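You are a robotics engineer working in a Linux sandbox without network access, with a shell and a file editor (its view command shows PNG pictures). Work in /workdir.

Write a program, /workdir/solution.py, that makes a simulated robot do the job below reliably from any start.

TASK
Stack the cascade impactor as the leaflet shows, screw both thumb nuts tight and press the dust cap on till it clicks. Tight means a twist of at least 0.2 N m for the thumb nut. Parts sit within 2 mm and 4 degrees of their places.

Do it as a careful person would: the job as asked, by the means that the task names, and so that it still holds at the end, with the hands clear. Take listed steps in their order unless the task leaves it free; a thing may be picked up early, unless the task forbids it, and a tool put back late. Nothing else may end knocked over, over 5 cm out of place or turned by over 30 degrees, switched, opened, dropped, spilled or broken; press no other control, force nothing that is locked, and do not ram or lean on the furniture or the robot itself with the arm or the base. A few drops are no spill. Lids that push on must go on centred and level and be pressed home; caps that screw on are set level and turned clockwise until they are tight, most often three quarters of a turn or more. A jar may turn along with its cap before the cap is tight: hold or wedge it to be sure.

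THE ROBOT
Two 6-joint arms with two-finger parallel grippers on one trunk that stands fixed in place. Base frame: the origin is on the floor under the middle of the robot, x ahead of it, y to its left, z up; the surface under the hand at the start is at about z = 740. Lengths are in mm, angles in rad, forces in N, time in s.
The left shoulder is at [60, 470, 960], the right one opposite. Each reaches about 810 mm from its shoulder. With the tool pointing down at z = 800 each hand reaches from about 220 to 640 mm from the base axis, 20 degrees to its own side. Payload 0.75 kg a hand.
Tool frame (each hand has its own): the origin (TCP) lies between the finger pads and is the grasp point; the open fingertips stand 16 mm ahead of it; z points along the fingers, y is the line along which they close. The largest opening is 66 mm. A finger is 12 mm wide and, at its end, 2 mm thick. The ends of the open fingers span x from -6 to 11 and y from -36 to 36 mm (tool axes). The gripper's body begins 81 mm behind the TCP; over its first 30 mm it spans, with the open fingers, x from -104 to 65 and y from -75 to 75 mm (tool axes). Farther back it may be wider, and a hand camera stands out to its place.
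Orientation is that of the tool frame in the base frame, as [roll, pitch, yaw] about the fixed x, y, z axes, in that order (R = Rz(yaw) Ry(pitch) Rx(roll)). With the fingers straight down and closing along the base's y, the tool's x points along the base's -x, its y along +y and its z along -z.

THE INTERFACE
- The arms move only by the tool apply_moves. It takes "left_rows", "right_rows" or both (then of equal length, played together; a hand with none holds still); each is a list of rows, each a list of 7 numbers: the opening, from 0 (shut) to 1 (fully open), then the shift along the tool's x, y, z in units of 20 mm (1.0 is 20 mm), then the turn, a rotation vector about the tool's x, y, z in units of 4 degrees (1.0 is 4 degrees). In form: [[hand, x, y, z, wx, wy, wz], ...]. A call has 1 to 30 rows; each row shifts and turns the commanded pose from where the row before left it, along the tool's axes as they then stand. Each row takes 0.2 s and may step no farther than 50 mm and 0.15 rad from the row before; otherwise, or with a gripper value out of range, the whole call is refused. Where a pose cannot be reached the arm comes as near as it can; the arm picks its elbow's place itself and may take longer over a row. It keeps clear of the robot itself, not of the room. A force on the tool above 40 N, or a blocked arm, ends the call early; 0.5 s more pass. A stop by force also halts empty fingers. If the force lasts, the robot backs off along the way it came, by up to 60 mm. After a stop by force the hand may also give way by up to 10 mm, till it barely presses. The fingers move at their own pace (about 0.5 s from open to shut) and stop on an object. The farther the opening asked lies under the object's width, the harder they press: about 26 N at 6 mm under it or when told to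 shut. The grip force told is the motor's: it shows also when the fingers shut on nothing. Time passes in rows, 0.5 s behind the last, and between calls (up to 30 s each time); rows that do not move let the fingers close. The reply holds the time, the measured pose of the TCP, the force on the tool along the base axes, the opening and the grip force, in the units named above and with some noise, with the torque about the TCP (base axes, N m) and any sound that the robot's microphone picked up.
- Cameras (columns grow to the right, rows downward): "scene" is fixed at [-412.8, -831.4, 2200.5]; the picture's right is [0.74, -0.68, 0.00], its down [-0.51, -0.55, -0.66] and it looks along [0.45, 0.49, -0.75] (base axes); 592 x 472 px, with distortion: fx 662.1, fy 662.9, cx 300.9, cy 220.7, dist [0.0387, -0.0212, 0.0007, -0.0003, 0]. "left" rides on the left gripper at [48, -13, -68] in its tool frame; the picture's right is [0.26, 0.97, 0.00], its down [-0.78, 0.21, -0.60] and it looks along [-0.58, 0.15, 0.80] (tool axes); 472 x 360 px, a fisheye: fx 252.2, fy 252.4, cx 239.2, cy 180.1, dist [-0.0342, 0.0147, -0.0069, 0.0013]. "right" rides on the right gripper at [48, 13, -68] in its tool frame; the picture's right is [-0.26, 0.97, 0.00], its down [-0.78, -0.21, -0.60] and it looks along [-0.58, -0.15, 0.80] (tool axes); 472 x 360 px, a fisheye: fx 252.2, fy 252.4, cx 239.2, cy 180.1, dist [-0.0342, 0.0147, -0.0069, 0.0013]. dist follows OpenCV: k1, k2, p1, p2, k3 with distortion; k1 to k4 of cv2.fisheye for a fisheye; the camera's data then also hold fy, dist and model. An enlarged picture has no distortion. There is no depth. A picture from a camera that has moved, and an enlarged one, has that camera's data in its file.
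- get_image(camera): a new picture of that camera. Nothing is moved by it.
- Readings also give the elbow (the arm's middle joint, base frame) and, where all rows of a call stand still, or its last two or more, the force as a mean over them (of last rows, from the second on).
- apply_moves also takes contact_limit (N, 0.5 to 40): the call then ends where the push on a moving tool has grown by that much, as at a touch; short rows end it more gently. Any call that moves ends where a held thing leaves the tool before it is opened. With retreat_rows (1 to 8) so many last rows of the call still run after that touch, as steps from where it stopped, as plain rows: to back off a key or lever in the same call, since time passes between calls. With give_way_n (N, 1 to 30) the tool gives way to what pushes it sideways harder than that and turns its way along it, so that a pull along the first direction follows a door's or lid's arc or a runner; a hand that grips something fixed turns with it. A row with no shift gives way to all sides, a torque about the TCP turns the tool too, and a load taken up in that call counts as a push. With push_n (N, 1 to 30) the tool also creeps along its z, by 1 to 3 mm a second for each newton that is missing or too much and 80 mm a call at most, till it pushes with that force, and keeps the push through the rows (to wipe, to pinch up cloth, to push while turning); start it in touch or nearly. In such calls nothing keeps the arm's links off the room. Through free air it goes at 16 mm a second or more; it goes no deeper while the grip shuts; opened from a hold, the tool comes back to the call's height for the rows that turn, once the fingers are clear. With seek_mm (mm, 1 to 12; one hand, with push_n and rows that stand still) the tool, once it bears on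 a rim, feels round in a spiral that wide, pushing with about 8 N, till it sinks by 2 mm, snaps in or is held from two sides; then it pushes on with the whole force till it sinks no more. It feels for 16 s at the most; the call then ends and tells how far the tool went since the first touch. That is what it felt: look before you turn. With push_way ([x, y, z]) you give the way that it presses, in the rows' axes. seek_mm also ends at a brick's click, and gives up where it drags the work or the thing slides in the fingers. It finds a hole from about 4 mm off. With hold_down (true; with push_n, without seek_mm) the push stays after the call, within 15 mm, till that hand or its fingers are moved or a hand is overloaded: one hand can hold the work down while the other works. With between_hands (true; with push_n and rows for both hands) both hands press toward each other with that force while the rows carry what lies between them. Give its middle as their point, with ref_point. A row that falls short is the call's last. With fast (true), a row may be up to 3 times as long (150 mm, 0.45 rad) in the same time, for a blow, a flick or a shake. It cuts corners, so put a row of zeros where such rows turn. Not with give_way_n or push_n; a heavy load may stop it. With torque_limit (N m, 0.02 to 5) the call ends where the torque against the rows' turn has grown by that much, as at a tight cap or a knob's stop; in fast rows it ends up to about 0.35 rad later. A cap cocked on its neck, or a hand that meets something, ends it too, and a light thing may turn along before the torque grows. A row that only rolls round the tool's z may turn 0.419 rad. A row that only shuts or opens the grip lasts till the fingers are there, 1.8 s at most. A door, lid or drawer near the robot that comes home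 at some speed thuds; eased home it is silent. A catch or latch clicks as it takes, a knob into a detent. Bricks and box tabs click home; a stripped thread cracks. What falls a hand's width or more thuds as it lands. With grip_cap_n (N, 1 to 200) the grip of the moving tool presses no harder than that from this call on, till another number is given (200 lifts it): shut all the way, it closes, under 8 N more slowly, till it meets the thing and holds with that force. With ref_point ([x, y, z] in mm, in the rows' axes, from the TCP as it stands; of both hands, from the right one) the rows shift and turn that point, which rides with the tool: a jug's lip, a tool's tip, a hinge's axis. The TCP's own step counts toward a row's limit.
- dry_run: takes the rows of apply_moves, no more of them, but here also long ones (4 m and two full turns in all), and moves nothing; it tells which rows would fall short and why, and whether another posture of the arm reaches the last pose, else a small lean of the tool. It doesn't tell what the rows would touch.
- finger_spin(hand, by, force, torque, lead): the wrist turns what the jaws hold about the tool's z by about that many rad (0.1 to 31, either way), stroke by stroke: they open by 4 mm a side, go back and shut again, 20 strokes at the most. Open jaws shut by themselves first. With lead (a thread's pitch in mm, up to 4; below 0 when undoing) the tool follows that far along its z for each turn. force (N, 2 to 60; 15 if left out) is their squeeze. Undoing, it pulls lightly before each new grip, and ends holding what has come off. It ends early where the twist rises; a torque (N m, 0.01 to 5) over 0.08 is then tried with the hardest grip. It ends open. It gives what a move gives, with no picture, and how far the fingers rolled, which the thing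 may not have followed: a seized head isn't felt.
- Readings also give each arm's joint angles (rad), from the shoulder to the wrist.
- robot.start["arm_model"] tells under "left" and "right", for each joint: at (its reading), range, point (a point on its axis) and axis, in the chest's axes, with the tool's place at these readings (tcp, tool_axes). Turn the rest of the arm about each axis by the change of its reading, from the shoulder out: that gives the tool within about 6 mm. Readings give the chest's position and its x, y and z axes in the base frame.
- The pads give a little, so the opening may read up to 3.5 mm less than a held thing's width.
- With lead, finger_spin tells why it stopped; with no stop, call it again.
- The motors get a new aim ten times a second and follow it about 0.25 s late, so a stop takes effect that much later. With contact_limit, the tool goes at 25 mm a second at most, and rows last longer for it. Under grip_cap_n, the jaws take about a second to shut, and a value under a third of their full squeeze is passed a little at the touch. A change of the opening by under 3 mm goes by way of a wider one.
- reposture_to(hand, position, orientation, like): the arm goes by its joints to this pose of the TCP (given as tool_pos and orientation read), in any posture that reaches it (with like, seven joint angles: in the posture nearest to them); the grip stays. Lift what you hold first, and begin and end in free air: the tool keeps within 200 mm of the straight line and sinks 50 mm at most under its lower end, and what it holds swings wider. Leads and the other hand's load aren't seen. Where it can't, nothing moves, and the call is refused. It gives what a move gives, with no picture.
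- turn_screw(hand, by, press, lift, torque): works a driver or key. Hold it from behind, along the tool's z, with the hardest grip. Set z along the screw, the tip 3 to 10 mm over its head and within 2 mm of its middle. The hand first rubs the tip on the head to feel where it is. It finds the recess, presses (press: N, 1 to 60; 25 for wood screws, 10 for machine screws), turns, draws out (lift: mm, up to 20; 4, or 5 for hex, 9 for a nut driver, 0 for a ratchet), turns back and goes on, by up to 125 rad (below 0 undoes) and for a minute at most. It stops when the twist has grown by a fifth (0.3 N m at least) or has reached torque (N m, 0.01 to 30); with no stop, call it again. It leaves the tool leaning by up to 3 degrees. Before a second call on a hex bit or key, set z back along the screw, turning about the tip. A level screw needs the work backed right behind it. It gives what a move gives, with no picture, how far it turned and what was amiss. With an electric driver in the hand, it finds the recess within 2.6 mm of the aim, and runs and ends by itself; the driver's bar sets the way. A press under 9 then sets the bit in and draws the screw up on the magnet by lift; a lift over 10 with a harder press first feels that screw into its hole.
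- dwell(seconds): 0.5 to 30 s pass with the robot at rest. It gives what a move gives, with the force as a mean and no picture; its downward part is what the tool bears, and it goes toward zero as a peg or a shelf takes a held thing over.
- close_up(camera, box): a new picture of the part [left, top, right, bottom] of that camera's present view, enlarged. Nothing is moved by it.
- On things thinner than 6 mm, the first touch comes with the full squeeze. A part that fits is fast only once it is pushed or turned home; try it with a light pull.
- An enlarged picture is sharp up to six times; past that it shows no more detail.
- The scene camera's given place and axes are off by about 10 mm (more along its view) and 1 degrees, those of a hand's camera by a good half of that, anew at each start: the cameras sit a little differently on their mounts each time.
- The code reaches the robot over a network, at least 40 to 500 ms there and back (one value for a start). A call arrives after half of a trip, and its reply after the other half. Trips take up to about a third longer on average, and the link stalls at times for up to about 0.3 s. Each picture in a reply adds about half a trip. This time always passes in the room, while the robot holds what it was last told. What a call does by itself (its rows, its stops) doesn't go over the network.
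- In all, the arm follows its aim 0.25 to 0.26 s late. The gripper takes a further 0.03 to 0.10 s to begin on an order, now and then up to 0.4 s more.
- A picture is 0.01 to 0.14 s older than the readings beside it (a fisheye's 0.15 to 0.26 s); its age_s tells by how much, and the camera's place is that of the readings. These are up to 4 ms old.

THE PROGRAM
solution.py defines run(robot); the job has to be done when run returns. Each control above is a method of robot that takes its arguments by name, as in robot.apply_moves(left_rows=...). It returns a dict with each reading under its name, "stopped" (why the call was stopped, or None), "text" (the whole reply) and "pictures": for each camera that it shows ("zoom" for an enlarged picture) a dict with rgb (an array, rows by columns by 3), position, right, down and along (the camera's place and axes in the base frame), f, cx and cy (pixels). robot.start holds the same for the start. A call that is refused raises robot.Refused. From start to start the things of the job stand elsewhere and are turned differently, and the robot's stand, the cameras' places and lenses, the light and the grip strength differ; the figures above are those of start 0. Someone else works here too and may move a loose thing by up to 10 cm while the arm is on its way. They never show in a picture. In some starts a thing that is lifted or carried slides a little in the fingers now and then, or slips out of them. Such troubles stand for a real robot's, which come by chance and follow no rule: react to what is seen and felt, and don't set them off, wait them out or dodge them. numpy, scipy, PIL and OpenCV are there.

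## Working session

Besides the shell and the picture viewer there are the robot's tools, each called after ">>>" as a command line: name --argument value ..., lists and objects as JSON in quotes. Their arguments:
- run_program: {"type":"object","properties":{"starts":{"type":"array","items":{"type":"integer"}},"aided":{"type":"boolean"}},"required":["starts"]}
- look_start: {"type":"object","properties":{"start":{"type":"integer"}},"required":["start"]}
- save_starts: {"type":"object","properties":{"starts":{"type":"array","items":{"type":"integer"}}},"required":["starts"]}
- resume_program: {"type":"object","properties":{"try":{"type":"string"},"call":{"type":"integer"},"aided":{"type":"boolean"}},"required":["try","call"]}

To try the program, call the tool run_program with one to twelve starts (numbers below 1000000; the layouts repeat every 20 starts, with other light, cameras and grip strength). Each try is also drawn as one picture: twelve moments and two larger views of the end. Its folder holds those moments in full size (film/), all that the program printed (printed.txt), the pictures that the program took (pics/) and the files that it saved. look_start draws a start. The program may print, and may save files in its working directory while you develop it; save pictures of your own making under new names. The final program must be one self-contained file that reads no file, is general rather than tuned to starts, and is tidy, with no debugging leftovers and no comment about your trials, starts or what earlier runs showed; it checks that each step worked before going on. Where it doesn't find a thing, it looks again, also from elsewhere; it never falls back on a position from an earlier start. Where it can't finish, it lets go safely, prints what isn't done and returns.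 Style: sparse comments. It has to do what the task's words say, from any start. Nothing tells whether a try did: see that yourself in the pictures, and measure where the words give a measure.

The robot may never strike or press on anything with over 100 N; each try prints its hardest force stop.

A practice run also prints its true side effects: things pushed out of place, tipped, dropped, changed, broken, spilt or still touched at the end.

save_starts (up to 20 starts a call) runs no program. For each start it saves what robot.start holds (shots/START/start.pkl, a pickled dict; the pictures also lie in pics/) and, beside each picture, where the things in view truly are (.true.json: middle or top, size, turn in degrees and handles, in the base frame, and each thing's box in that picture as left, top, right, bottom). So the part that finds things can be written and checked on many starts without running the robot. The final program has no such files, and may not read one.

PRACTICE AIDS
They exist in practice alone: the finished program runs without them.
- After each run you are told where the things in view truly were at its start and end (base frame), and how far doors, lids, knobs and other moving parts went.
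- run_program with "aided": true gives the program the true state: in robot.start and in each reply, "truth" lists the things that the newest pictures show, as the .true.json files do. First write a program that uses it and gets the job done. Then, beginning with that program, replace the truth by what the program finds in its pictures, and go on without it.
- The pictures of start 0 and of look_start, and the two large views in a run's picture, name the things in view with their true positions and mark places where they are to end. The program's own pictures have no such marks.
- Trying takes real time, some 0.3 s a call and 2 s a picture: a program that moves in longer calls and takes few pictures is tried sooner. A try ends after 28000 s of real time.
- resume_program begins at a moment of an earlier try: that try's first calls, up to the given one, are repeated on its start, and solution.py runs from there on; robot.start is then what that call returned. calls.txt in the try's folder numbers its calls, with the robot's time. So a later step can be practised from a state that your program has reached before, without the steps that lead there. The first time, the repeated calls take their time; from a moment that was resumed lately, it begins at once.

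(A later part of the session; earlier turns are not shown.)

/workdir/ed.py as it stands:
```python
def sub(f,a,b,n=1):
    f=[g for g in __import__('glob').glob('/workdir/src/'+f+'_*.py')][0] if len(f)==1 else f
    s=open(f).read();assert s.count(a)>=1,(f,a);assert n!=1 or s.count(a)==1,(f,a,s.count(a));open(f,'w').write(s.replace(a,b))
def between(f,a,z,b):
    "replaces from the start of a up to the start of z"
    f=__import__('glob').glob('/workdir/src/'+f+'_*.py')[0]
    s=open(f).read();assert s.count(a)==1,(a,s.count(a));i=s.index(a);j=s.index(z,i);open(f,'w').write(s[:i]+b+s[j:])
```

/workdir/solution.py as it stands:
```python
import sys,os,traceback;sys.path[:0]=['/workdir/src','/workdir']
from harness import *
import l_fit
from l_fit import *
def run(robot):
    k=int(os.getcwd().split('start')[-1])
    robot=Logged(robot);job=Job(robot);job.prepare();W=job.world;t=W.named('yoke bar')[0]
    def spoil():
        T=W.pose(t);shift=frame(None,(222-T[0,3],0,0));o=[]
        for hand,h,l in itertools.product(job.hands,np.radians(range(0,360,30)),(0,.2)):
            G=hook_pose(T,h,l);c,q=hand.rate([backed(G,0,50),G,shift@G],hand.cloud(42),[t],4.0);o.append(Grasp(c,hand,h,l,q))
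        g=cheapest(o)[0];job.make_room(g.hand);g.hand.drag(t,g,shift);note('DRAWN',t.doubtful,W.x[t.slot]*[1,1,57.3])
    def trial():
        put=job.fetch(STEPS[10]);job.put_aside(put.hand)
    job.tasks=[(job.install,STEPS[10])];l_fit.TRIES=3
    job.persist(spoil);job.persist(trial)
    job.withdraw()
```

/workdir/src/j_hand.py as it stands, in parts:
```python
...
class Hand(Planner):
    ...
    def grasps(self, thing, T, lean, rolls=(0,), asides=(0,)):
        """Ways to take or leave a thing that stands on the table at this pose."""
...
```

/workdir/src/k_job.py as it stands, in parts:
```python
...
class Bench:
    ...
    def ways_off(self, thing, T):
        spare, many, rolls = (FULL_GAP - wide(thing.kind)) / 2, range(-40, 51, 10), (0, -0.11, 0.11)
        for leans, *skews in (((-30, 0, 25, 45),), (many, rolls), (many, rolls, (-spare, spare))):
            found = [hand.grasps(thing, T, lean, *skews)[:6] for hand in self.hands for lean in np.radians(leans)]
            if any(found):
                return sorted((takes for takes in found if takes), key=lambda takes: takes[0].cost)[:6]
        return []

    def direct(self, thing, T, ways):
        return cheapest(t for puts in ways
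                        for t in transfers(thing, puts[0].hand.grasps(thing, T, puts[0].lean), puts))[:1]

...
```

```bash
cd /workdir && export OMP_NUM_THREADS=1 && for d in runs/033_*; do echo $d; grep -E "==|hook|dragged|DRAWN|SETB" $d/out.txt | cut -c1-110 | head -24; done; (timeout 200 python tmp/mock.py 27 22 33 > tmp/m1.txt 2>&1 & timeout 200 python tmp/mock.py 21 30 38 > tmp/m2.txt 2>&1; wait); cat tmp/m1.txt tmp/m2.txt; cat build.py; grep -n -A22 "def traces" src/g_world.py
```

```text
runs/033_start4011
39 hooked [ 0.   0.2 -0.3] [-0.8  0.8  0.3]
40 dragged [ 1.4 -0.2 -1.8] [ 0.5 -1.5 -0.9]
43 DRAWN False [224.3  22.1  84.6]
43 hook right 0.6494000552519107 [180.   0.] [55.  0.]
57 hooked [ 0.4  0.4 -1.1] [ 0.4  2.1 -1.8]
59 dragged [-2.  -0.1  0.1] [-2.2 -2.4 -0.3]
65 == yoke bar left [3.1 0.9 1.1] [264.  -70.9  24.    0.    0.7] 0
runs/033_start4027
37 hooked [ 0.5 -0.9  0.3] [ 1.3 -1.4  0.3]
38 dragged [ 0.3  0.6 -2. ] [-0.1  0.8 -0.6]
41 DRAWN False [224.1  93.   86.8]
41 hook left 1.0837292828175773 [180.   0.] [55.  0.]
51 hooked [ 0.   0.4 -0.2] [-0.5  1.2 -1. ]
53 dragged [-0.1  0.9 -0.9] [-0.4  1.3 -1.2]
57 == yoke bar left [2.4 1.  0.3] [265.7  -8.8   0.    0.    1.1] 0
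27 done 16 t 1224 pics 130 cpu 33 picks 15 sights 143 [0. 0. 0.]
22 done 16 t 1389 pics 147 cpu 60 picks 19 sights 143 [0. 0. 0.]
21 done 16 t 1200 pics 127 cpu 40 picks 15 sights 143 [0. 0. 0.]
30 done 16 t 1214 pics 125 cpu 35 picks 14 sights 143 [0. 0. 0.]
38 done 16 t 1214 pics 136 cpu 22 picks 14 sights 143 [0. 0. 0.]
# build.py [dev]: joins src/*.py into one self-contained solution.py
import glob,re,sys,ast
head='''"""Stacks the cascade impactor, screws both thumb nuts tight and presses the dust cap home.

The hand cameras find the parts by colour and refine them by laying edge models over the pictures. One Kalman
filter holds the parts' places together with the errors of both arms. Each step is checked by sight or touch;
after a setback the robot empties its hands, looks over the table again and repeats the step.
"""
import itertools
from collections import namedtuple
from contextlib import suppress

import cv2
import numpy as np
from scipy.spatial.transform import Rotation
'''
titles=dict(a='Geometry',b='Cameras',c='Kinematics',d='Shapes',e='Edge fitting',f='Colours',g='The world',h='Arm control',i='Collision checks',j='Hands',k='Fetching parts',l='Assembly')
out=head
for f in sorted(glob.glob('/workdir/src/?_*.py')):
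    lines=[l for l in open(f).read().split('\n') if not l.rstrip().endswith('# dev') and not re.match(r'(from|import) ',l)]
    out+=f"\n\n# {titles[f.split('/')[-1][0]]}\n\n"+'\n'.join(lines).strip('\n')+'\n'
tree=ast.parse(out);open('/workdir/tmp/built.py','w').write(out)
import builtins,collections
used=collections.Counter(n.id for n in ast.walk(tree) if isinstance(n,ast.Name) and isinstance(n.ctx,ast.Load))
attrs=collections.Counter(n.attr for n in ast.walk(tree) if isinstance(n,ast.Attribute) and isinstance(n.ctx,ast.Load))
defs={n.name for n in ast.walk(tree) if isinstance(n,(ast.FunctionDef,ast.ClassDef))}
stores={n.id for n in ast.walk(tree) if isinstance(n,ast.Name) and isinstance(n.ctx,ast.Store)}|{n.attr for n in ast.walk(tree) if isinstance(n,ast.Attribute) and isinstance(n.ctx,ast.Store)}
print('unused:',sorted(n for n in defs|stores if not used[n] and not attrs[n] and n not in('_','run','__init__')))
g={};exec(compile(out,'solution','exec'),g)
import dis,types
def walk(c):
    for i in dis.get_instructions(c):
        if i.opname=='LOAD_GLOBAL' and i.argval not in g and not hasattr(builtins,i.argval):print('UNDEFINED',c.co_name,i.argval)
    loads={i.argval for i in dis.get_instructions(c) if 'LOAD' in i.opname and isinstance(i.argval,str)}|{x for i in dis.get_instructions(c) if 'FAST' in i.opname and isinstance(i.argval,tuple) for x in i.argval}
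    for v in c.co_varnames:
        if v not in loads and v not in c.co_cellvars and v[0] not in '_.' and v not in('self','eye','P','D','reach'):print('unused local',c.co_name,v)
    for k in c.co_consts:
        if isinstance(k,types.CodeType):walk(k)
walk(compile(out,'solution','exec'))
print(out.count('\n'),'lines; long:',[i+1 for i,l in enumerate(out.split('\n')) if len(l)>130])
if 'install' in sys.argv:open('/workdir/solution.py','w').write(out)
284:    def traces(self, thing):
285-        """Points where a fallen part may be: where it was located, and where the last tour showed its colours."""
286-        colours = ' '.join(zone[0] for zone in thing.kind.zones if zone[0] != 'mat').split()
287-        votes = sum(p.colour[c] * 1.0 for p in self.plans for c in colours) / sum(p.seen + 0.2 for p in self.plans)
288-        size = thing.kind.radius / CELL
289-        score = cv2.GaussianBlur(votes**2, (0, 0), 0.6 * size) - 1.5 * cv2.GaussianBlur(votes**2, (0, 0), 1.6 * size)
290-        points = [self.pose(thing)[:3, 3] + 15 * UP] * bool(thing.known)
291-        for _ in range(12):
292-            peak = np.r_[GRID[np.unravel_index(score.argmax(), score.shape)], TABLE + 15]
293-            score[np.linalg.norm(GRID - peak[:2], axis=-1) < thing.kind.radius + 10] = -np.inf
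294-            others = [self.pose(t)[:3, 3] for t in self.on_table()]
295-            points += [peak] * all(np.linalg.norm((peak - other)[:2]) > 12 for other in others)
296-        return points[:3]
297-
298-    def examine(self, views, thing, point):
299-        """Finds from close pictures how a part lies near a point; tells whether it is there."""
300-        thing.lay(0.0)
301-        self.put(thing, frame(None, point), 5.0)
302-        solids = [Placed(thing.solids, frame(None, -thing.waist))]
303-        for view in views:
304-            view.pose = self.camera(view)
305-            self.block(view, thing, thing.solids)
306-        point = search_jointly(views, solids, thing.turns(), point, 22)[0][:3, 3]
```

```bash
cd /workdir && export OMP_NUM_THREADS=1 && python - <<'EOF'
from ed import *
between('k',"    def ways_off(self, thing, T):","    def direct(",'''    def ways_off(self, thing, T):
        plain, rolled = [(-30, 0, 25, 45)], [range(-40, 51, 10), (0, -0.11, 0.11)]
        for leans, *skews in [plain, rolled] + [[*rolled, (-12, 12)]] * (thing.name == 'yoke bar'):
            found = [hand.grasps(thing, T, lean, *skews)[:6] for hand in self.hands for lean in np.radians(leans)]
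            if any(found):
                return sorted((takes for takes in found if takes), key=lambda takes: takes[0].cost)[:6]
        return []

''')
EOF
python build.py install && cp solution.py tmp/sol_034.py && rm -rf src_034 && cp -r src src_034
(timeout 150 python tmp/mock.py 33 > tmp/m1.txt 2>&1 & timeout 150 sh -c "python tmp/y7.py | grep ways_off; python tmp/mock.py 47" > tmp/m2.txt 2>&1; wait); cat tmp/m1.txt tmp/m2.txt | cut -c1-200
```

```text
unused: []
2250 lines; long: []
33 done 16 t 1350 pics 136 cpu 78 picks 16 sights 143 [ 0. -0.  0.]
ways_off [('left', 0, [(268, np.float64(1.0)), (88, np.float64(1.1)), (268, np.float64(3.6)), (88, np.float64(3.8))]), ('right', 10, [(88, np.float64(1.2)), (88, np.float64(4.0))]), ('left', -10, [(26
47 done 16 t 1229 pics 130 cpu 26 picks 15 sights 143 [0. 0. 0.]
```

>>> run_program --starts '[101,102,103,107,108,109,111,112,113,114,116,118]'

```text
start 101: the program ran to its end; ended at 1886 s after 902 calls; force stops 0; side effects: none; picture: runs/034_start101/film.png
truly, at the start (base frame, mm): impactor base middle [396.0, -98.0, 834.0], turned -11.0 degrees; filter holder middle [250.0, -470.0, 748.0], turned 11.0 degrees; collection plate middle [432.0, -286.0, 748.0], turned 88.0 degrees; jet stage middle [480.0, 32.0, 749.0], turned 177.0 degrees; collection plate middle [264.0, 7.0, 748.0], turned 65.0 degrees; jet stage middle [413.0, -213.0, 749.0], turned 15.0 degrees; collection plate middle [267.0, 216.0, 748.0], turned 90.0 degrees; jet stage middle [443.0, 203.0, 749.0], turned -60.0 degrees; collection plate middle [400.0, 29.0, 748.0], turned 110.0 degrees; jet stage middle [538.0, -387.0, 749.0], turned -119.0 degrees; inlet cone middle [405.0, 124.0, 767.0], turned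 -95.0 degrees; yoke bar middle [259.0, -122.0, 744.0], turned 94.0 degrees; thumb nut middle [307.0, -221.0, 747.0], turned -169.0 degrees; thumb nut middle [299.0, -318.0, 747.0], turned -39.0 degrees; dust cap middle [467.0, -345.0, 748.0], turned -145.0 degrees; leaflet middle [583.0, -80.0, 888.0], turned -90.0 degrees
truly, at the end (base frame, mm): impactor base middle [396.0, -99.0, 834.0], turned -12.0 degrees; filter holder middle [395.0, -100.0, 783.0], turned -14.0 degrees; collection plate middle [395.0, -100.0, 844.0], turned 58.0 degrees; jet stage middle [395.0, -100.0, 806.0], turned -143.0 degrees; collection plate middle [395.0, -100.0, 794.0], turned 92.0 degrees; jet stage middle [395.0, -100.0, 831.0], turned 1.0 degrees; collection plate middle [395.0, -100.0, 819.0], turned 142.0 degrees; jet stage middle [395.0, -100.0, 856.0], turned -83.0 degrees; collection plate middle [395.0, -99.0, 869.0], turned 93.0 degrees; jet stage middle [396.0, -99.0, 881.0], turned -89.0 degrees; inlet cone middle [396.0, -99.0, 913.0], turned -96.0 degrees; yoke bar middle [396.0, -100.0, 913.0], turned -12.0 degrees; thumb nut middle [349.0, -89.0, 925.0], turned 128.0 degrees; thumb nut middle [443.0, -109.0, 925.0], turned -50.0 degrees; dust cap middle [396.0, -99.0, 938.0], turned -112.0 degrees
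The impactor is stacked, both nuts are tight and the cap is on.

start 102: the program ran to its end; ended at 1954 s after 931 calls; force stops 0; side effects: none; picture: runs/034_start102/film.png
truly, at the start (base frame, mm): impactor base middle [378.0, 24.0, 834.0], turned -153.0 degrees; filter holder middle [210.0, -167.0, 748.0], turned -61.0 degrees; collection plate middle [233.0, -289.0, 748.0], turned -90.0 degrees; jet stage middle [359.0, 392.0, 749.0], turned -70.0 degrees; collection plate middle [366.0, 300.0, 748.0], turned -166.0 degrees; jet stage middle [377.0, -346.0, 749.0], turned -100.0 degrees; collection plate middle [343.0, 196.0, 748.0], turned -93.0 degrees; jet stage middle [276.0, 325.0, 749.0], turned 89.0 degrees; collection plate middle [235.0, 184.0, 748.0], turned 152.0 degrees; jet stage middle [333.0, -159.0, 749.0], turned 44.0 degrees; inlet cone middle [491.0, 274.0, 767.0], turned 176.0 degrees; yoke bar middle [234.0, 67.0, 744.0], turned 62.0 degrees; thumb nut middle [378.0, -238.0, 747.0], turned -138.0 degrees; thumb nut middle [444.0, -242.0, 747.0], turned -144.0 degrees; dust cap middle [277.0, -87.0, 748.0], turned -70.0 degrees; leaflet middle [533.0, 20.0, 888.0], turned -90.0 degrees
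truly, at the end (base frame, mm): impactor base middle [377.0, 31.0, 834.0], turned -153.0 degrees; filter holder middle [377.0, 31.0, 783.0], turned 175.0 degrees; collection plate middle [377.0, 31.0, 869.0], turned -145.0 degrees; jet stage middle [377.0, 31.0, 806.0], turned -52.0 degrees; collection plate middle [376.0, 30.0, 819.0], turned -132.0 degrees; jet stage middle [377.0, 30.0, 831.0], turned 57.0 degrees; collection plate middle [377.0, 31.0, 794.0], turned -69.0 degrees; jet stage middle [377.0, 31.0, 856.0], turned 134.0 degrees; collection plate middle [377.0, 30.0, 844.0], turned -141.0 degrees; jet stage middle [378.0, 31.0, 881.0], turned 40.0 degrees; inlet cone middle [377.0, 31.0, 913.0], turned 176.0 degrees; yoke bar middle [377.0, 31.0, 913.0], turned 26.0 degrees; thumb nut middle [334.0, 9.0, 925.0], turned -96.0 degrees; thumb nut middle [420.0, 52.0, 925.0], turned 173.0 degrees; dust cap middle [377.0, 31.0, 938.0], turned -46.0 degrees; impinger head middle [272.0, 770.0, 803.0], turned -90.0 degrees
The impactor is stacked, both nuts are tight and the cap is on.

start 103: the program ran to its end; ended at 1727 s after 819 calls; force stops 0; side effects: none; picture: runs/034_start103/film.png
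truly, at the start (base frame, mm): impactor base middle [434.0, -97.0, 834.0], turned -90.0 degrees; filter holder middle [401.0, -299.0, 748.0], turned -162.0 degrees; collection plate middle [428.0, 25.0, 748.0], turned -83.0 degrees; jet stage middle [537.0, 184.0, 749.0], turned -93.0 degrees; collection plate middle [332.0, -31.0, 748.0], turned -97.0 degrees; jet stage middle [366.0, -460.0, 749.0], turned 37.0 degrees; collection plate middle [431.0, 161.0, 748.0], turned -117.0 degrees; jet stage middle [307.0, 269.0, 749.0], turned 5.0 degrees; collection plate middle [258.0, 61.0, 748.0], turned -5.0 degrees; jet stage middle [313.0, -179.0, 749.0], turned -157.0 degrees; inlet cone middle [296.0, 146.0, 767.0], turned 85.0 degrees; yoke bar middle [254.0, -52.0, 744.0], turned -85.0 degrees; thumb nut middle [542.0, -341.0, 747.0], turned -9.0 degrees; thumb nut middle [336.0, -252.0, 747.0], turned 65.0 degrees; dust cap middle [487.0, -236.0, 748.0], turned -111.0 degrees; leaflet middle [586.0, -81.0, 888.0], turned -89.0 degrees
truly, at the end (base frame, mm): impactor base middle [432.0, -95.0, 834.0], turned -91.0 degrees; filter holder middle [433.0, -95.0, 783.0], turned -104.0 degrees; collection plate middle [433.0, -95.0, 794.0], turned -83.0 degrees; jet stage middle [433.0, -95.0, 806.0], turned -104.0 degrees; collection plate middle [433.0, -95.0, 819.0], turned -65.0 degrees; jet stage middle [433.0, -95.0, 831.0], turned 105.0 degrees; collection plate middle [432.0, -95.0, 843.0], turned -171.0 degrees; jet stage middle [432.0, -95.0, 856.0], turned -8.0 degrees; collection plate middle [432.0, -94.0, 868.0], turned -14.0 degrees; jet stage middle [432.0, -94.0, 881.0], turned -85.0 degrees; inlet cone middle [432.0, -94.0, 913.0], turned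 -5.0 degrees; yoke bar middle [432.0, -94.0, 913.0], turned -91.0 degrees; thumb nut middle [431.0, -143.0, 925.0], turned -11.0 degrees; thumb nut middle [433.0, -47.0, 925.0], turned 130.0 degrees; dust cap middle [432.0, -94.0, 938.0], turned -85.0 degrees; impinger head middle [322.0, 670.0, 803.0], turned -90.0 degrees
The impactor is stacked, both nuts are tight and the cap is on.

start 107: the program ran to its end; ended at 1853 s after 923 calls; force stops 0; side effects: none; picture: runs/034_start107/film.png
truly, at the start (base frame, mm): impactor base middle [422.0, 72.0, 834.0], turned -9.0 degrees; filter holder middle [405.0, -168.0, 748.0], turned -96.0 degrees; collection plate middle [449.0, -53.0, 748.0], turned -163.0 degrees; jet stage middle [426.0, 292.0, 749.0], turned 49.0 degrees; collection plate middle [455.0, 396.0, 748.0], turned -30.0 degrees; jet stage middle [412.0, -285.0, 749.0], turned 165.0 degrees; collection plate middle [353.0, 419.0, 748.0], turned -87.0 degrees; jet stage middle [420.0, 209.0, 749.0], turned -173.0 degrees; collection plate middle [345.0, 213.0, 748.0], turned 170.0 degrees; jet stage middle [509.0, -257.0, 749.0], turned 41.0 degrees; inlet cone middle [282.0, 296.0, 767.0], turned -127.0 degrees; yoke bar middle [252.0, 95.0, 744.0], turned -93.0 degrees; thumb nut middle [341.0, -184.0, 747.0], turned -125.0 degrees; thumb nut middle [274.0, -227.0, 747.0], turned -143.0 degrees; dust cap middle [372.0, -76.0, 748.0], turned 70.0 degrees; leaflet middle [574.0, 94.0, 888.0], turned -90.0 degrees
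truly, at the end (base frame, mm): impactor base middle [423.0, 73.0, 834.0], turned -12.0 degrees; filter holder middle [424.0, 73.0, 783.0], turned -132.0 degrees; collection plate middle [422.0, 73.0, 844.0], turned -164.0 degrees; jet stage middle [423.0, 73.0, 806.0], turned 43.0 degrees; collection plate middle [423.0, 74.0, 794.0], turned -39.0 degrees; jet stage middle [423.0, 73.0, 831.0], turned 126.0 degrees; collection plate middle [423.0, 73.0, 819.0], turned -39.0 degrees; jet stage middle [423.0, 73.0, 856.0], turned 175.0 degrees; collection plate middle [423.0, 73.0, 869.0], turned -168.0 degrees; jet stage middle [423.0, 73.0, 881.0], turned 60.0 degrees; inlet cone middle [423.0, 73.0, 913.0], turned -102.0 degrees; yoke bar middle [423.0, 73.0, 913.0], turned -12.0 degrees; thumb nut middle [376.0, 83.0, 925.0], turned -89.0 degrees; thumb nut middle [470.0, 63.0, 925.0], turned 144.0 degrees; dust cap middle [423.0, 73.0, 938.0], turned 92.0 degrees; leaflet middle [574.0, 94.0, 888.0], turned -90.0 degrees
Setback: right arm: stopped in row 10 (right hand): the held thing left the tool; the commanded pose is now the measured one
Setback: the collection plate is not between the fingers
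The impactor is stacked, both nuts are tight and the cap is on.

start 108: the program ran to its end; ended at 1825 s after 856 calls; force stops 0; side effects: none; picture: runs/034_start108/film.png
truly, at the start (base frame, mm): impactor base middle [415.0, -28.0, 834.0], turned 101.0 degrees; filter holder middle [582.0, -264.0, 748.0], turned -49.0 degrees; collection plate middle [482.0, -192.0, 748.0], turned -89.0 degrees; jet stage middle [554.0, 347.0, 749.0], turned -34.0 degrees; collection plate middle [457.0, 369.0, 748.0], turned 92.0 degrees; jet stage middle [328.0, -239.0, 749.0], turned 82.0 degrees; collection plate middle [368.0, 131.0, 748.0], turned 20.0 degrees; jet stage middle [334.0, 300.0, 749.0], turned -100.0 degrees; collection plate middle [284.0, 121.0, 748.0], turned 151.0 degrees; jet stage middle [409.0, -191.0, 749.0], turned 157.0 degrees; inlet cone middle [482.0, 193.0, 767.0], turned -89.0 degrees; yoke bar middle [302.0, 2.0, 744.0], turned -106.0 degrees; thumb nut middle [253.0, -321.0, 747.0], turned -164.0 degrees; thumb nut middle [335.0, -144.0, 747.0], turned 68.0 degrees; dust cap middle [457.0, -386.0, 748.0], turned 154.0 degrees; leaflet middle [583.0, 20.0, 888.0], turned -90.0 degrees
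truly, at the end (base frame, mm): impactor base middle [416.0, -28.0, 834.0], turned 101.0 degrees; filter holder middle [416.0, -28.0, 783.0], turned -48.0 degrees; collection plate middle [415.0, -28.0, 844.0], turned -66.0 degrees; jet stage middle [416.0, -29.0, 806.0], turned -43.0 degrees; collection plate middle [416.0, -28.0, 819.0], turned 11.0 degrees; jet stage middle [415.0, -28.0, 831.0], turned 160.0 degrees; collection plate middle [416.0, -29.0, 794.0], turned -8.0 degrees; jet stage middle [415.0, -28.0, 856.0], turned -166.0 degrees; collection plate middle [415.0, -29.0, 869.0], turned 76.0 degrees; jet stage middle [415.0, -29.0, 881.0], turned -178.0 degrees; inlet cone middle [415.0, -29.0, 913.0], turned -118.0 degrees; yoke bar middle [415.0, -28.0, 913.0], turned -79.0 degrees; thumb nut middle [424.0, -75.0, 925.0], turned 108.0 degrees; thumb nut middle [407.0, 19.0, 925.0], turned 2.0 degrees; dust cap middle [415.0, -29.0, 938.0], turned -107.0 degrees; impinger head middle [322.0, 770.0, 803.0], turned -90.0 degrees
Setback: the collection plate is not where it was
The impactor is stacked, both nuts are tight and the cap is on.

start 109: the program ran to its end; ended at 2171 s after 907 calls; force stops 0; side effects: none; picture: runs/034_start109/film.png
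truly, at the start (base frame, mm): impactor base middle [403.0, -23.0, 834.0], turned 99.0 degrees; filter holder middle [418.0, -409.0, 748.0], turned -99.0 degrees; collection plate middle [301.0, -298.0, 748.0], turned -72.0 degrees; jet stage middle [505.0, 287.0, 749.0], turned -154.0 degrees; collection plate middle [450.0, 178.0, 748.0], turned 16.0 degrees; jet stage middle [307.0, -205.0, 749.0], turned -166.0 degrees; collection plate middle [395.0, 99.0, 748.0], turned -94.0 degrees; jet stage middle [377.0, 266.0, 749.0], turned -59.0 degrees; collection plate middle [281.0, 32.0, 748.0], turned -119.0 degrees; jet stage middle [387.0, -221.0, 749.0], turned 3.0 degrees; inlet cone middle [471.0, -196.0, 767.0], turned 5.0 degrees; yoke bar middle [288.0, -85.0, 744.0], turned -122.0 degrees; thumb nut middle [387.0, -322.0, 747.0], turned 166.0 degrees; thumb nut middle [463.0, -268.0, 747.0], turned 116.0 degrees; dust cap middle [436.0, -140.0, 748.0], turned -169.0 degrees; leaflet middle [583.0, -30.0, 888.0], turned -90.0 degrees
truly, at the end (base frame, mm): impactor base middle [404.0, -24.0, 834.0], turned 99.0 degrees; filter holder middle [404.0, -23.0, 783.0], turned -8.0 degrees; collection plate middle [403.0, -24.0, 843.0], turned 21.0 degrees; jet stage middle [404.0, -23.0, 806.0], turned 171.0 degrees; collection plate middle [404.0, -23.0, 794.0], turned 7.0 degrees; jet stage middle [403.0, -24.0, 831.0], turned -73.0 degrees; collection plate middle [404.0, -24.0, 819.0], turned -81.0 degrees; jet stage middle [404.0, -24.0, 856.0], turned -106.0 degrees; collection plate middle [403.0, -24.0, 868.0], turned -168.0 degrees; jet stage middle [403.0, -24.0, 881.0], turned 29.0 degrees; inlet cone middle [403.0, -24.0, 913.0], turned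 31.0 degrees; yoke bar middle [403.0, -24.0, 913.0], turned -81.0 degrees; thumb nut middle [412.0, -71.0, 925.0], turned 136.0 degrees; thumb nut middle [396.0, 24.0, 925.0], turned 179.0 degrees; dust cap middle [403.0, -24.0, 938.0], turned -160.0 degrees
Setback: the base is not where it was
The impactor is stacked, both nuts are tight and the cap is on.

start 111: the program ran to its end; ended at 2328 s after 961 calls; force stops 0; side effects: none; picture: runs/034_start111/film.png
truly, at the start (base frame, mm): impactor base middle [393.0, -24.0, 834.0], turned -71.0 degrees; filter holder middle [420.0, -346.0, 748.0], turned 27.0 degrees; collection plate middle [461.0, -164.0, 748.0], turned 71.0 degrees; jet stage middle [281.0, 342.0, 749.0], turned 134.0 degrees; collection plate middle [314.0, 229.0, 748.0], turned 177.0 degrees; jet stage middle [302.0, -179.0, 749.0], turned -111.0 degrees; collection plate middle [275.0, 140.0, 748.0], turned 116.0 degrees; jet stage middle [580.0, 258.0, 749.0], turned 139.0 degrees; collection plate middle [371.0, 123.0, 748.0], turned 112.0 degrees; jet stage middle [521.0, -281.0, 749.0], turned -92.0 degrees; inlet cone middle [467.0, 134.0, 767.0], turned -87.0 degrees; yoke bar middle [263.0, 24.0, 744.0], turned 84.0 degrees; thumb nut middle [592.0, -300.0, 747.0], turned 115.0 degrees; thumb nut middle [425.0, -238.0, 747.0], turned 24.0 degrees; dust cap middle [257.0, -332.0, 748.0], turned 165.0 degrees; leaflet middle [583.0, -30.0, 888.0], turned -90.0 degrees
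truly, at the end (base frame, mm): impactor base middle [391.0, -24.0, 834.0], turned -73.0 degrees; filter holder middle [391.0, -24.0, 783.0], turned 76.0 degrees; collection plate middle [391.0, -25.0, 794.0], turned 89.0 degrees; jet stage middle [391.0, -25.0, 806.0], turned 64.0 degrees; collection plate middle [390.0, -24.0, 844.0], turned 104.0 degrees; jet stage middle [390.0, -24.0, 831.0], turned -15.0 degrees; collection plate middle [389.0, -24.0, 869.0], turned 41.0 degrees; jet stage middle [389.0, -24.0, 856.0], turned 150.0 degrees; collection plate middle [391.0, -24.0, 819.0], turned 100.0 degrees; jet stage middle [389.0, -24.0, 881.0], turned -26.0 degrees; inlet cone middle [389.0, -25.0, 913.0], turned -100.0 degrees; yoke bar middle [390.0, -25.0, 913.0], turned 107.0 degrees; thumb nut middle [404.0, -70.0, 925.0], turned 133.0 degrees; thumb nut middle [377.0, 22.0, 925.0], turned 64.0 degrees; dust cap middle [389.0, -25.0, 938.0], turned 79.0 degrees; impinger head middle [322.0, 720.0, 803.0], turned -90.0 degrees
The impactor is stacked, both nuts are tight and the cap is on.

start 112: the program ran to its end; ended at 1618 s after 828 calls; force stops 0; side effects: none; picture: runs/034_start112/film.png
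truly, at the start (base frame, mm): impactor base middle [423.0, -27.0, 834.0], turned 175.0 degrees; filter holder middle [288.0, -344.0, 748.0], turned 145.0 degrees; collection plate middle [441.0, -184.0, 748.0], turned -50.0 degrees; jet stage middle [476.0, 326.0, 749.0], turned 177.0 degrees; collection plate middle [415.0, 131.0, 748.0], turned -105.0 degrees; jet stage middle [311.0, 81.0, 749.0], turned -133.0 degrees; collection plate middle [393.0, 320.0, 748.0], turned -38.0 degrees; jet stage middle [367.0, 223.0, 749.0], turned -88.0 degrees; collection plate middle [302.0, 305.0, 748.0], turned -40.0 degrees; jet stage middle [427.0, -312.0, 749.0], turned 65.0 degrees; inlet cone middle [490.0, 130.0, 767.0], turned -90.0 degrees; yoke bar middle [304.0, -204.0, 744.0], turned -64.0 degrees; thumb nut middle [424.0, -423.0, 747.0], turned 11.0 degrees; thumb nut middle [536.0, -328.0, 747.0], turned 101.0 degrees; dust cap middle [285.0, -34.0, 748.0], turned 178.0 degrees; leaflet middle [583.0, -30.0, 888.0], turned -90.0 degrees
truly, at the end (base frame, mm): impactor base middle [424.0, -30.0, 834.0], turned 174.0 degrees; filter holder middle [424.0, -29.0, 783.0], turned 104.0 degrees; collection plate middle [424.0, -30.0, 794.0], turned -35.0 degrees; jet stage middle [424.0, -30.0, 806.0], turned 174.0 degrees; collection plate middle [424.0, -29.0, 844.0], turned -100.0 degrees; jet stage middle [425.0, -29.0, 831.0], turned -128.0 degrees; collection plate middle [424.0, -29.0, 819.0], turned -20.0 degrees; jet stage middle [424.0, -29.0, 856.0], turned -54.0 degrees; collection plate middle [424.0, -29.0, 869.0], turned 1.0 degrees; jet stage middle [424.0, -29.0, 881.0], turned 86.0 degrees; inlet cone middle [423.0, -30.0, 913.0], turned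 -92.0 degrees; yoke bar middle [423.0, -30.0, 913.0], turned -6.0 degrees; thumb nut middle [471.0, -35.0, 925.0], turned 92.0 degrees; thumb nut middle [376.0, -25.0, 925.0], turned 137.0 degrees; dust cap middle [423.0, -30.0, 938.0], turned 160.0 degrees
The impactor is stacked, both nuts are tight and the cap is on.

start 113: the program ran to its end; ended at 2291 s after 1031 calls; force stops 0; side effects: none; picture: runs/034_start113/film.png
truly, at the start (base frame, mm): impactor base middle [410.0, 20.0, 834.0], turned -90.0 degrees; filter holder middle [447.0, -222.0, 748.0], turned 15.0 degrees; collection plate middle [335.0, -272.0, 748.0], turned 35.0 degrees; jet stage middle [529.0, 314.0, 749.0], turned -139.0 degrees; collection plate middle [418.0, 238.0, 748.0], turned -135.0 degrees; jet stage middle [285.0, -121.0, 749.0], turned 81.0 degrees; collection plate middle [391.0, 157.0, 748.0], turned 6.0 degrees; jet stage middle [282.0, 240.0, 749.0], turned 23.0 degrees; collection plate middle [369.0, 333.0, 748.0], turned -74.0 degrees; jet stage middle [440.0, -105.0, 749.0], turned 164.0 degrees; inlet cone middle [462.0, 154.0, 767.0], turned -99.0 degrees; yoke bar middle [292.0, 11.0, 744.0], turned -59.0 degrees; thumb nut middle [488.0, -11.0, 747.0], turned -38.0 degrees; thumb nut middle [380.0, -134.0, 747.0], turned 88.0 degrees; dust cap middle [313.0, -346.0, 748.0], turned -77.0 degrees; leaflet middle [583.0, 20.0, 888.0], turned -90.0 degrees
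truly, at the end (base frame, mm): impactor base middle [427.0, 36.0, 834.0], turned -92.0 degrees; filter holder middle [426.0, 36.0, 783.0], turned 36.0 degrees; collection plate middle [425.0, 36.0, 844.0], turned 99.0 degrees; jet stage middle [425.0, 36.0, 806.0], turned -164.0 degrees; collection plate middle [425.0, 36.0, 819.0], turned -174.0 degrees; jet stage middle [425.0, 36.0, 831.0], turned 176.0 degrees; collection plate middle [426.0, 36.0, 794.0], turned -15.0 degrees; jet stage middle [425.0, 36.0, 856.0], turned -72.0 degrees; collection plate middle [425.0, 36.0, 869.0], turned -124.0 degrees; jet stage middle [425.0, 36.0, 881.0], turned 159.0 degrees; inlet cone middle [426.0, 36.0, 913.0], turned -97.0 degrees; yoke bar middle [426.0, 36.0, 913.0], turned -92.0 degrees; thumb nut middle [425.0, -12.0, 925.0], turned -26.0 degrees; thumb nut middle [428.0, 84.0, 925.0], turned 84.0 degrees; dust cap middle [426.0, 36.0, 939.0], turned -26.0 degrees; impinger head middle [322.0, 770.0, 803.0], turned -90.0 degrees
Setback: the base is not where it was
The impactor is stacked, both nuts are tight and the cap is on.

start 114: the program ran to its end; ended at 2479 s after 1059 calls; force stops 0; side effects: none; picture: runs/034_start114/film.png
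truly, at the start (base frame, mm): impactor base middle [404.0, 26.0, 834.0], turned -56.0 degrees; filter holder middle [537.0, -419.0, 748.0], turned 146.0 degrees; collection plate middle [445.0, -219.0, 748.0], turned 2.0 degrees; jet stage middle [538.0, 175.0, 749.0], turned 171.0 degrees; collection plate middle [414.0, 166.0, 748.0], turned 102.0 degrees; jet stage middle [417.0, -317.0, 749.0], turned 36.0 degrees; collection plate middle [247.0, 61.0, 748.0], turned -8.0 degrees; jet stage middle [291.0, 248.0, 749.0], turned -130.0 degrees; collection plate middle [305.0, 156.0, 748.0], turned -102.0 degrees; jet stage middle [286.0, -259.0, 749.0], turned 28.0 degrees; inlet cone middle [492.0, 256.0, 767.0], turned -41.0 degrees; yoke bar middle [295.0, -80.0, 744.0], turned -90.0 degrees; thumb nut middle [241.0, -45.0, 747.0], turned 17.0 degrees; thumb nut middle [347.0, -126.0, 747.0], turned 58.0 degrees; dust cap middle [424.0, -92.0, 748.0], turned -164.0 degrees; leaflet middle [583.0, -80.0, 888.0], turned -90.0 degrees
truly, at the end (base frame, mm): impactor base middle [403.0, 28.0, 834.0], turned -55.0 degrees; filter holder middle [403.0, 29.0, 783.0], turned -162.0 degrees; collection plate middle [404.0, 29.0, 794.0], turned 47.0 degrees; jet stage middle [403.0, 29.0, 806.0], turned 129.0 degrees; collection plate middle [403.0, 29.0, 844.0], turned 122.0 degrees; jet stage middle [403.0, 29.0, 831.0], turned 115.0 degrees; collection plate middle [403.0, 29.0, 869.0], turned -51.0 degrees; jet stage middle [403.0, 29.0, 856.0], turned 170.0 degrees; collection plate middle [403.0, 29.0, 819.0], turned -139.0 degrees; jet stage middle [403.0, 28.0, 881.0], turned 139.0 degrees; inlet cone middle [403.0, 29.0, 913.0], turned -67.0 degrees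; yoke bar middle [403.0, 28.0, 913.0], turned -55.0 degrees; thumb nut middle [376.0, 68.0, 925.0], turned 94.0 degrees; thumb nut middle [431.0, -11.0, 925.0], turned 38.0 degrees; dust cap middle [403.0, 29.0, 938.0], turned -140.0 degrees
Setback: the collection plate is not where it was
The impactor is stacked, both nuts are tight and the cap is on.

start 116: the program ran to its end; ended at 2468 s after 986 calls; force stops 0; side effects: none; picture: runs/034_start116/film.png
truly, at the start (base frame, mm): impactor base middle [423.0, -100.0, 834.0], turned 22.0 degrees; filter holder middle [476.0, -244.0, 748.0], turned -119.0 degrees; collection plate middle [442.0, 34.0, 748.0], turned -27.0 degrees; jet stage middle [610.0, 294.0, 749.0], turned 56.0 degrees; collection plate middle [464.0, 393.0, 748.0], turned -57.0 degrees; jet stage middle [298.0, -208.0, 749.0], turned 178.0 degrees; collection plate middle [482.0, 172.0, 748.0], turned -27.0 degrees; jet stage middle [375.0, 355.0, 749.0], turned 55.0 degrees; collection plate middle [318.0, 249.0, 748.0], turned 165.0 degrees; jet stage middle [419.0, -326.0, 749.0], turned -74.0 degrees; inlet cone middle [467.0, 266.0, 767.0], turned -31.0 degrees; yoke bar middle [354.0, 123.0, 744.0], turned 66.0 degrees; thumb nut middle [560.0, -295.0, 747.0], turned 62.0 degrees; thumb nut middle [318.0, -295.0, 747.0], turned 120.0 degrees; dust cap middle [292.0, -10.0, 748.0], turned -59.0 degrees; leaflet middle [619.0, -42.0, 888.0], turned -86.0 degrees
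truly, at the end (base frame, mm): impactor base middle [424.0, -98.0, 834.0], turned 22.0 degrees; filter holder middle [424.0, -98.0, 783.0], turned -121.0 degrees; collection plate middle [425.0, -98.0, 794.0], turned 30.0 degrees; jet stage middle [424.0, -98.0, 806.0], turned -25.0 degrees; collection plate middle [423.0, -98.0, 868.0], turned -83.0 degrees; jet stage middle [424.0, -98.0, 831.0], turned 154.0 degrees; collection plate middle [424.0, -98.0, 819.0], turned 0.0 degrees; jet stage middle [423.0, -98.0, 856.0], turned 41.0 degrees; collection plate middle [423.0, -98.0, 843.0], turned 177.0 degrees; jet stage middle [423.0, -98.0, 881.0], turned -73.0 degrees; inlet cone middle [424.0, -98.0, 913.0], turned -39.0 degrees; yoke bar middle [424.0, -98.0, 913.0], turned 21.0 degrees; thumb nut middle [468.0, -80.0, 925.0], turned 55.0 degrees; thumb nut middle [379.0, -116.0, 925.0], turned 89.0 degrees; dust cap middle [424.0, -98.0, 938.0], turned -77.0 degrees; impinger head middle [314.0, 770.0, 803.0], turned 90.0 degrees
Setback: right arm: stopped in row 11 (right hand): the held thing left the tool; the commanded pose is now the measured one
Setback: right arm: stopped in row 9 (right hand): the held thing left the tool; the commanded pose is now the measured one
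The impactor is stacked, both nuts are tight and the cap is on.

start 118: the program ran to its end; ended at 3275 s after 1412 calls; force stops 0; side effects: none; picture: runs/034_start118/film.png
truly, at the start (base frame, mm): impactor base middle [517.0, 1.0, 834.0], turned -88.0 degrees; filter holder middle [451.0, -358.0, 748.0], turned 164.0 degrees; collection plate middle [529.0, -340.0, 748.0], turned -18.0 degrees; jet stage middle [538.0, 128.0, 749.0], turned -36.0 degrees; collection plate middle [540.0, 393.0, 748.0], turned -98.0 degrees; jet stage middle [473.0, -122.0, 749.0], turned -44.0 degrees; collection plate middle [371.0, 168.0, 748.0], turned 81.0 degrees; jet stage middle [358.0, 309.0, 749.0], turned 90.0 degrees; collection plate middle [452.0, 215.0, 748.0], turned 15.0 degrees; jet stage middle [563.0, -191.0, 749.0], turned 58.0 degrees; inlet cone middle [579.0, 309.0, 767.0], turned -175.0 degrees; yoke bar middle [394.0, 48.0, 744.0], turned -111.0 degrees; thumb nut middle [361.0, -152.0, 747.0], turned 155.0 degrees; thumb nut middle [340.0, -285.0, 747.0], turned 158.0 degrees; dust cap middle [454.0, -198.0, 748.0], turned -89.0 degrees; leaflet middle [683.0, 20.0, 888.0], turned -90.0 degrees
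truly, at the end (base frame, mm): impactor base middle [526.0, -2.0, 834.0], turned -99.0 degrees; filter holder middle [526.0, -3.0, 783.0], turned -147.0 degrees; collection plate middle [526.0, -3.0, 794.0], turned 11.0 degrees; jet stage middle [526.0, -3.0, 806.0], turned -55.0 degrees; collection plate middle [527.0, -3.0, 869.0], turned -148.0 degrees; jet stage middle [526.0, -3.0, 831.0], turned -55.0 degrees; collection plate middle [526.0, -3.0, 819.0], turned 38.0 degrees; jet stage middle [527.0, -3.0, 856.0], turned 11.0 degrees; collection plate middle [527.0, -3.0, 844.0], turned -28.0 degrees; jet stage middle [527.0, -3.0, 881.0], turned 67.0 degrees; inlet cone middle [527.0, -3.0, 913.0], turned 136.0 degrees; yoke bar middle [526.0, -3.0, 913.0], turned -99.0 degrees; thumb nut middle [533.0, 45.0, 925.0], turned 153.0 degrees; thumb nut middle [519.0, -50.0, 925.0], turned 64.0 degrees; dust cap middle [526.0, -3.0, 939.0], turned -51.0 degrees; impinger head middle [248.0, 770.0, 803.0], turned -90.0 degrees
Setback: the collection plate is not where it was
Setback: right arm: stopped in row 10 (right hand): the held thing left the tool; the commanded pose is now the measured one
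The impactor is stacked, both nuts are tight and the cap is on.
```

```bash
cd /workdir; ls runs/034_start111 runs/034_start111/film; ls runs/034_start111/pics | tail -8; tail -5 runs/034_start111/calls.txt | cut -c1-200; cat tmp/bw.py
```

```text
runs/034_start111:
calls.txt
film
film.png
pics
printed.txt
solution.py

runs/034_start111/film:
00_0s.png
01_58s.png
02_124s.png
03_203s.png
04_327s.png
05_521s.png
06_841s.png
07_1043s.png
08_1293s.png
09_1600s.png
10_1968s.png
11_2328s.png
972_right.json
972_right.png
977_left.json
977_left.png
995_left.json
995_left.png
999_right.json
999_right.png
957 2312.8 s get_image
958 2314.4 s reposture_to
959 2320.8 s apply_moves
960 2321.2 s get_image
961 2328.2 s apply_moves
import glob,re,sys,numpy as np
for d in sorted(x for a in sys.argv[1:] for x in glob.glob(f'runs/{a}*')):
    o=[];bad=0
    for l in open(d+'/out.txt'):
        w=l.split()
        v=[np.array(x.split(),float) for x in re.findall(r'\[([-0-9. e+]*)\]',l)]
        if w[1]=='bow':o.append(f'{w[0]}:B{max(np.linalg.norm(x) for x in v):.1f}')
        if w[1]=='draw':o.append(f'{"L" if "left" in l else "R"}{v[0][1]:.0f}')
        if w[1]=='drawn':o.append(str(v[0][:2]))
        if w[1]=='screw':o.append('|screw|')
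        if w[1]=='seat' and abs(v[1]).max()>3:bad+=1
    print(d[5:],'tilted',bad,*o)
```

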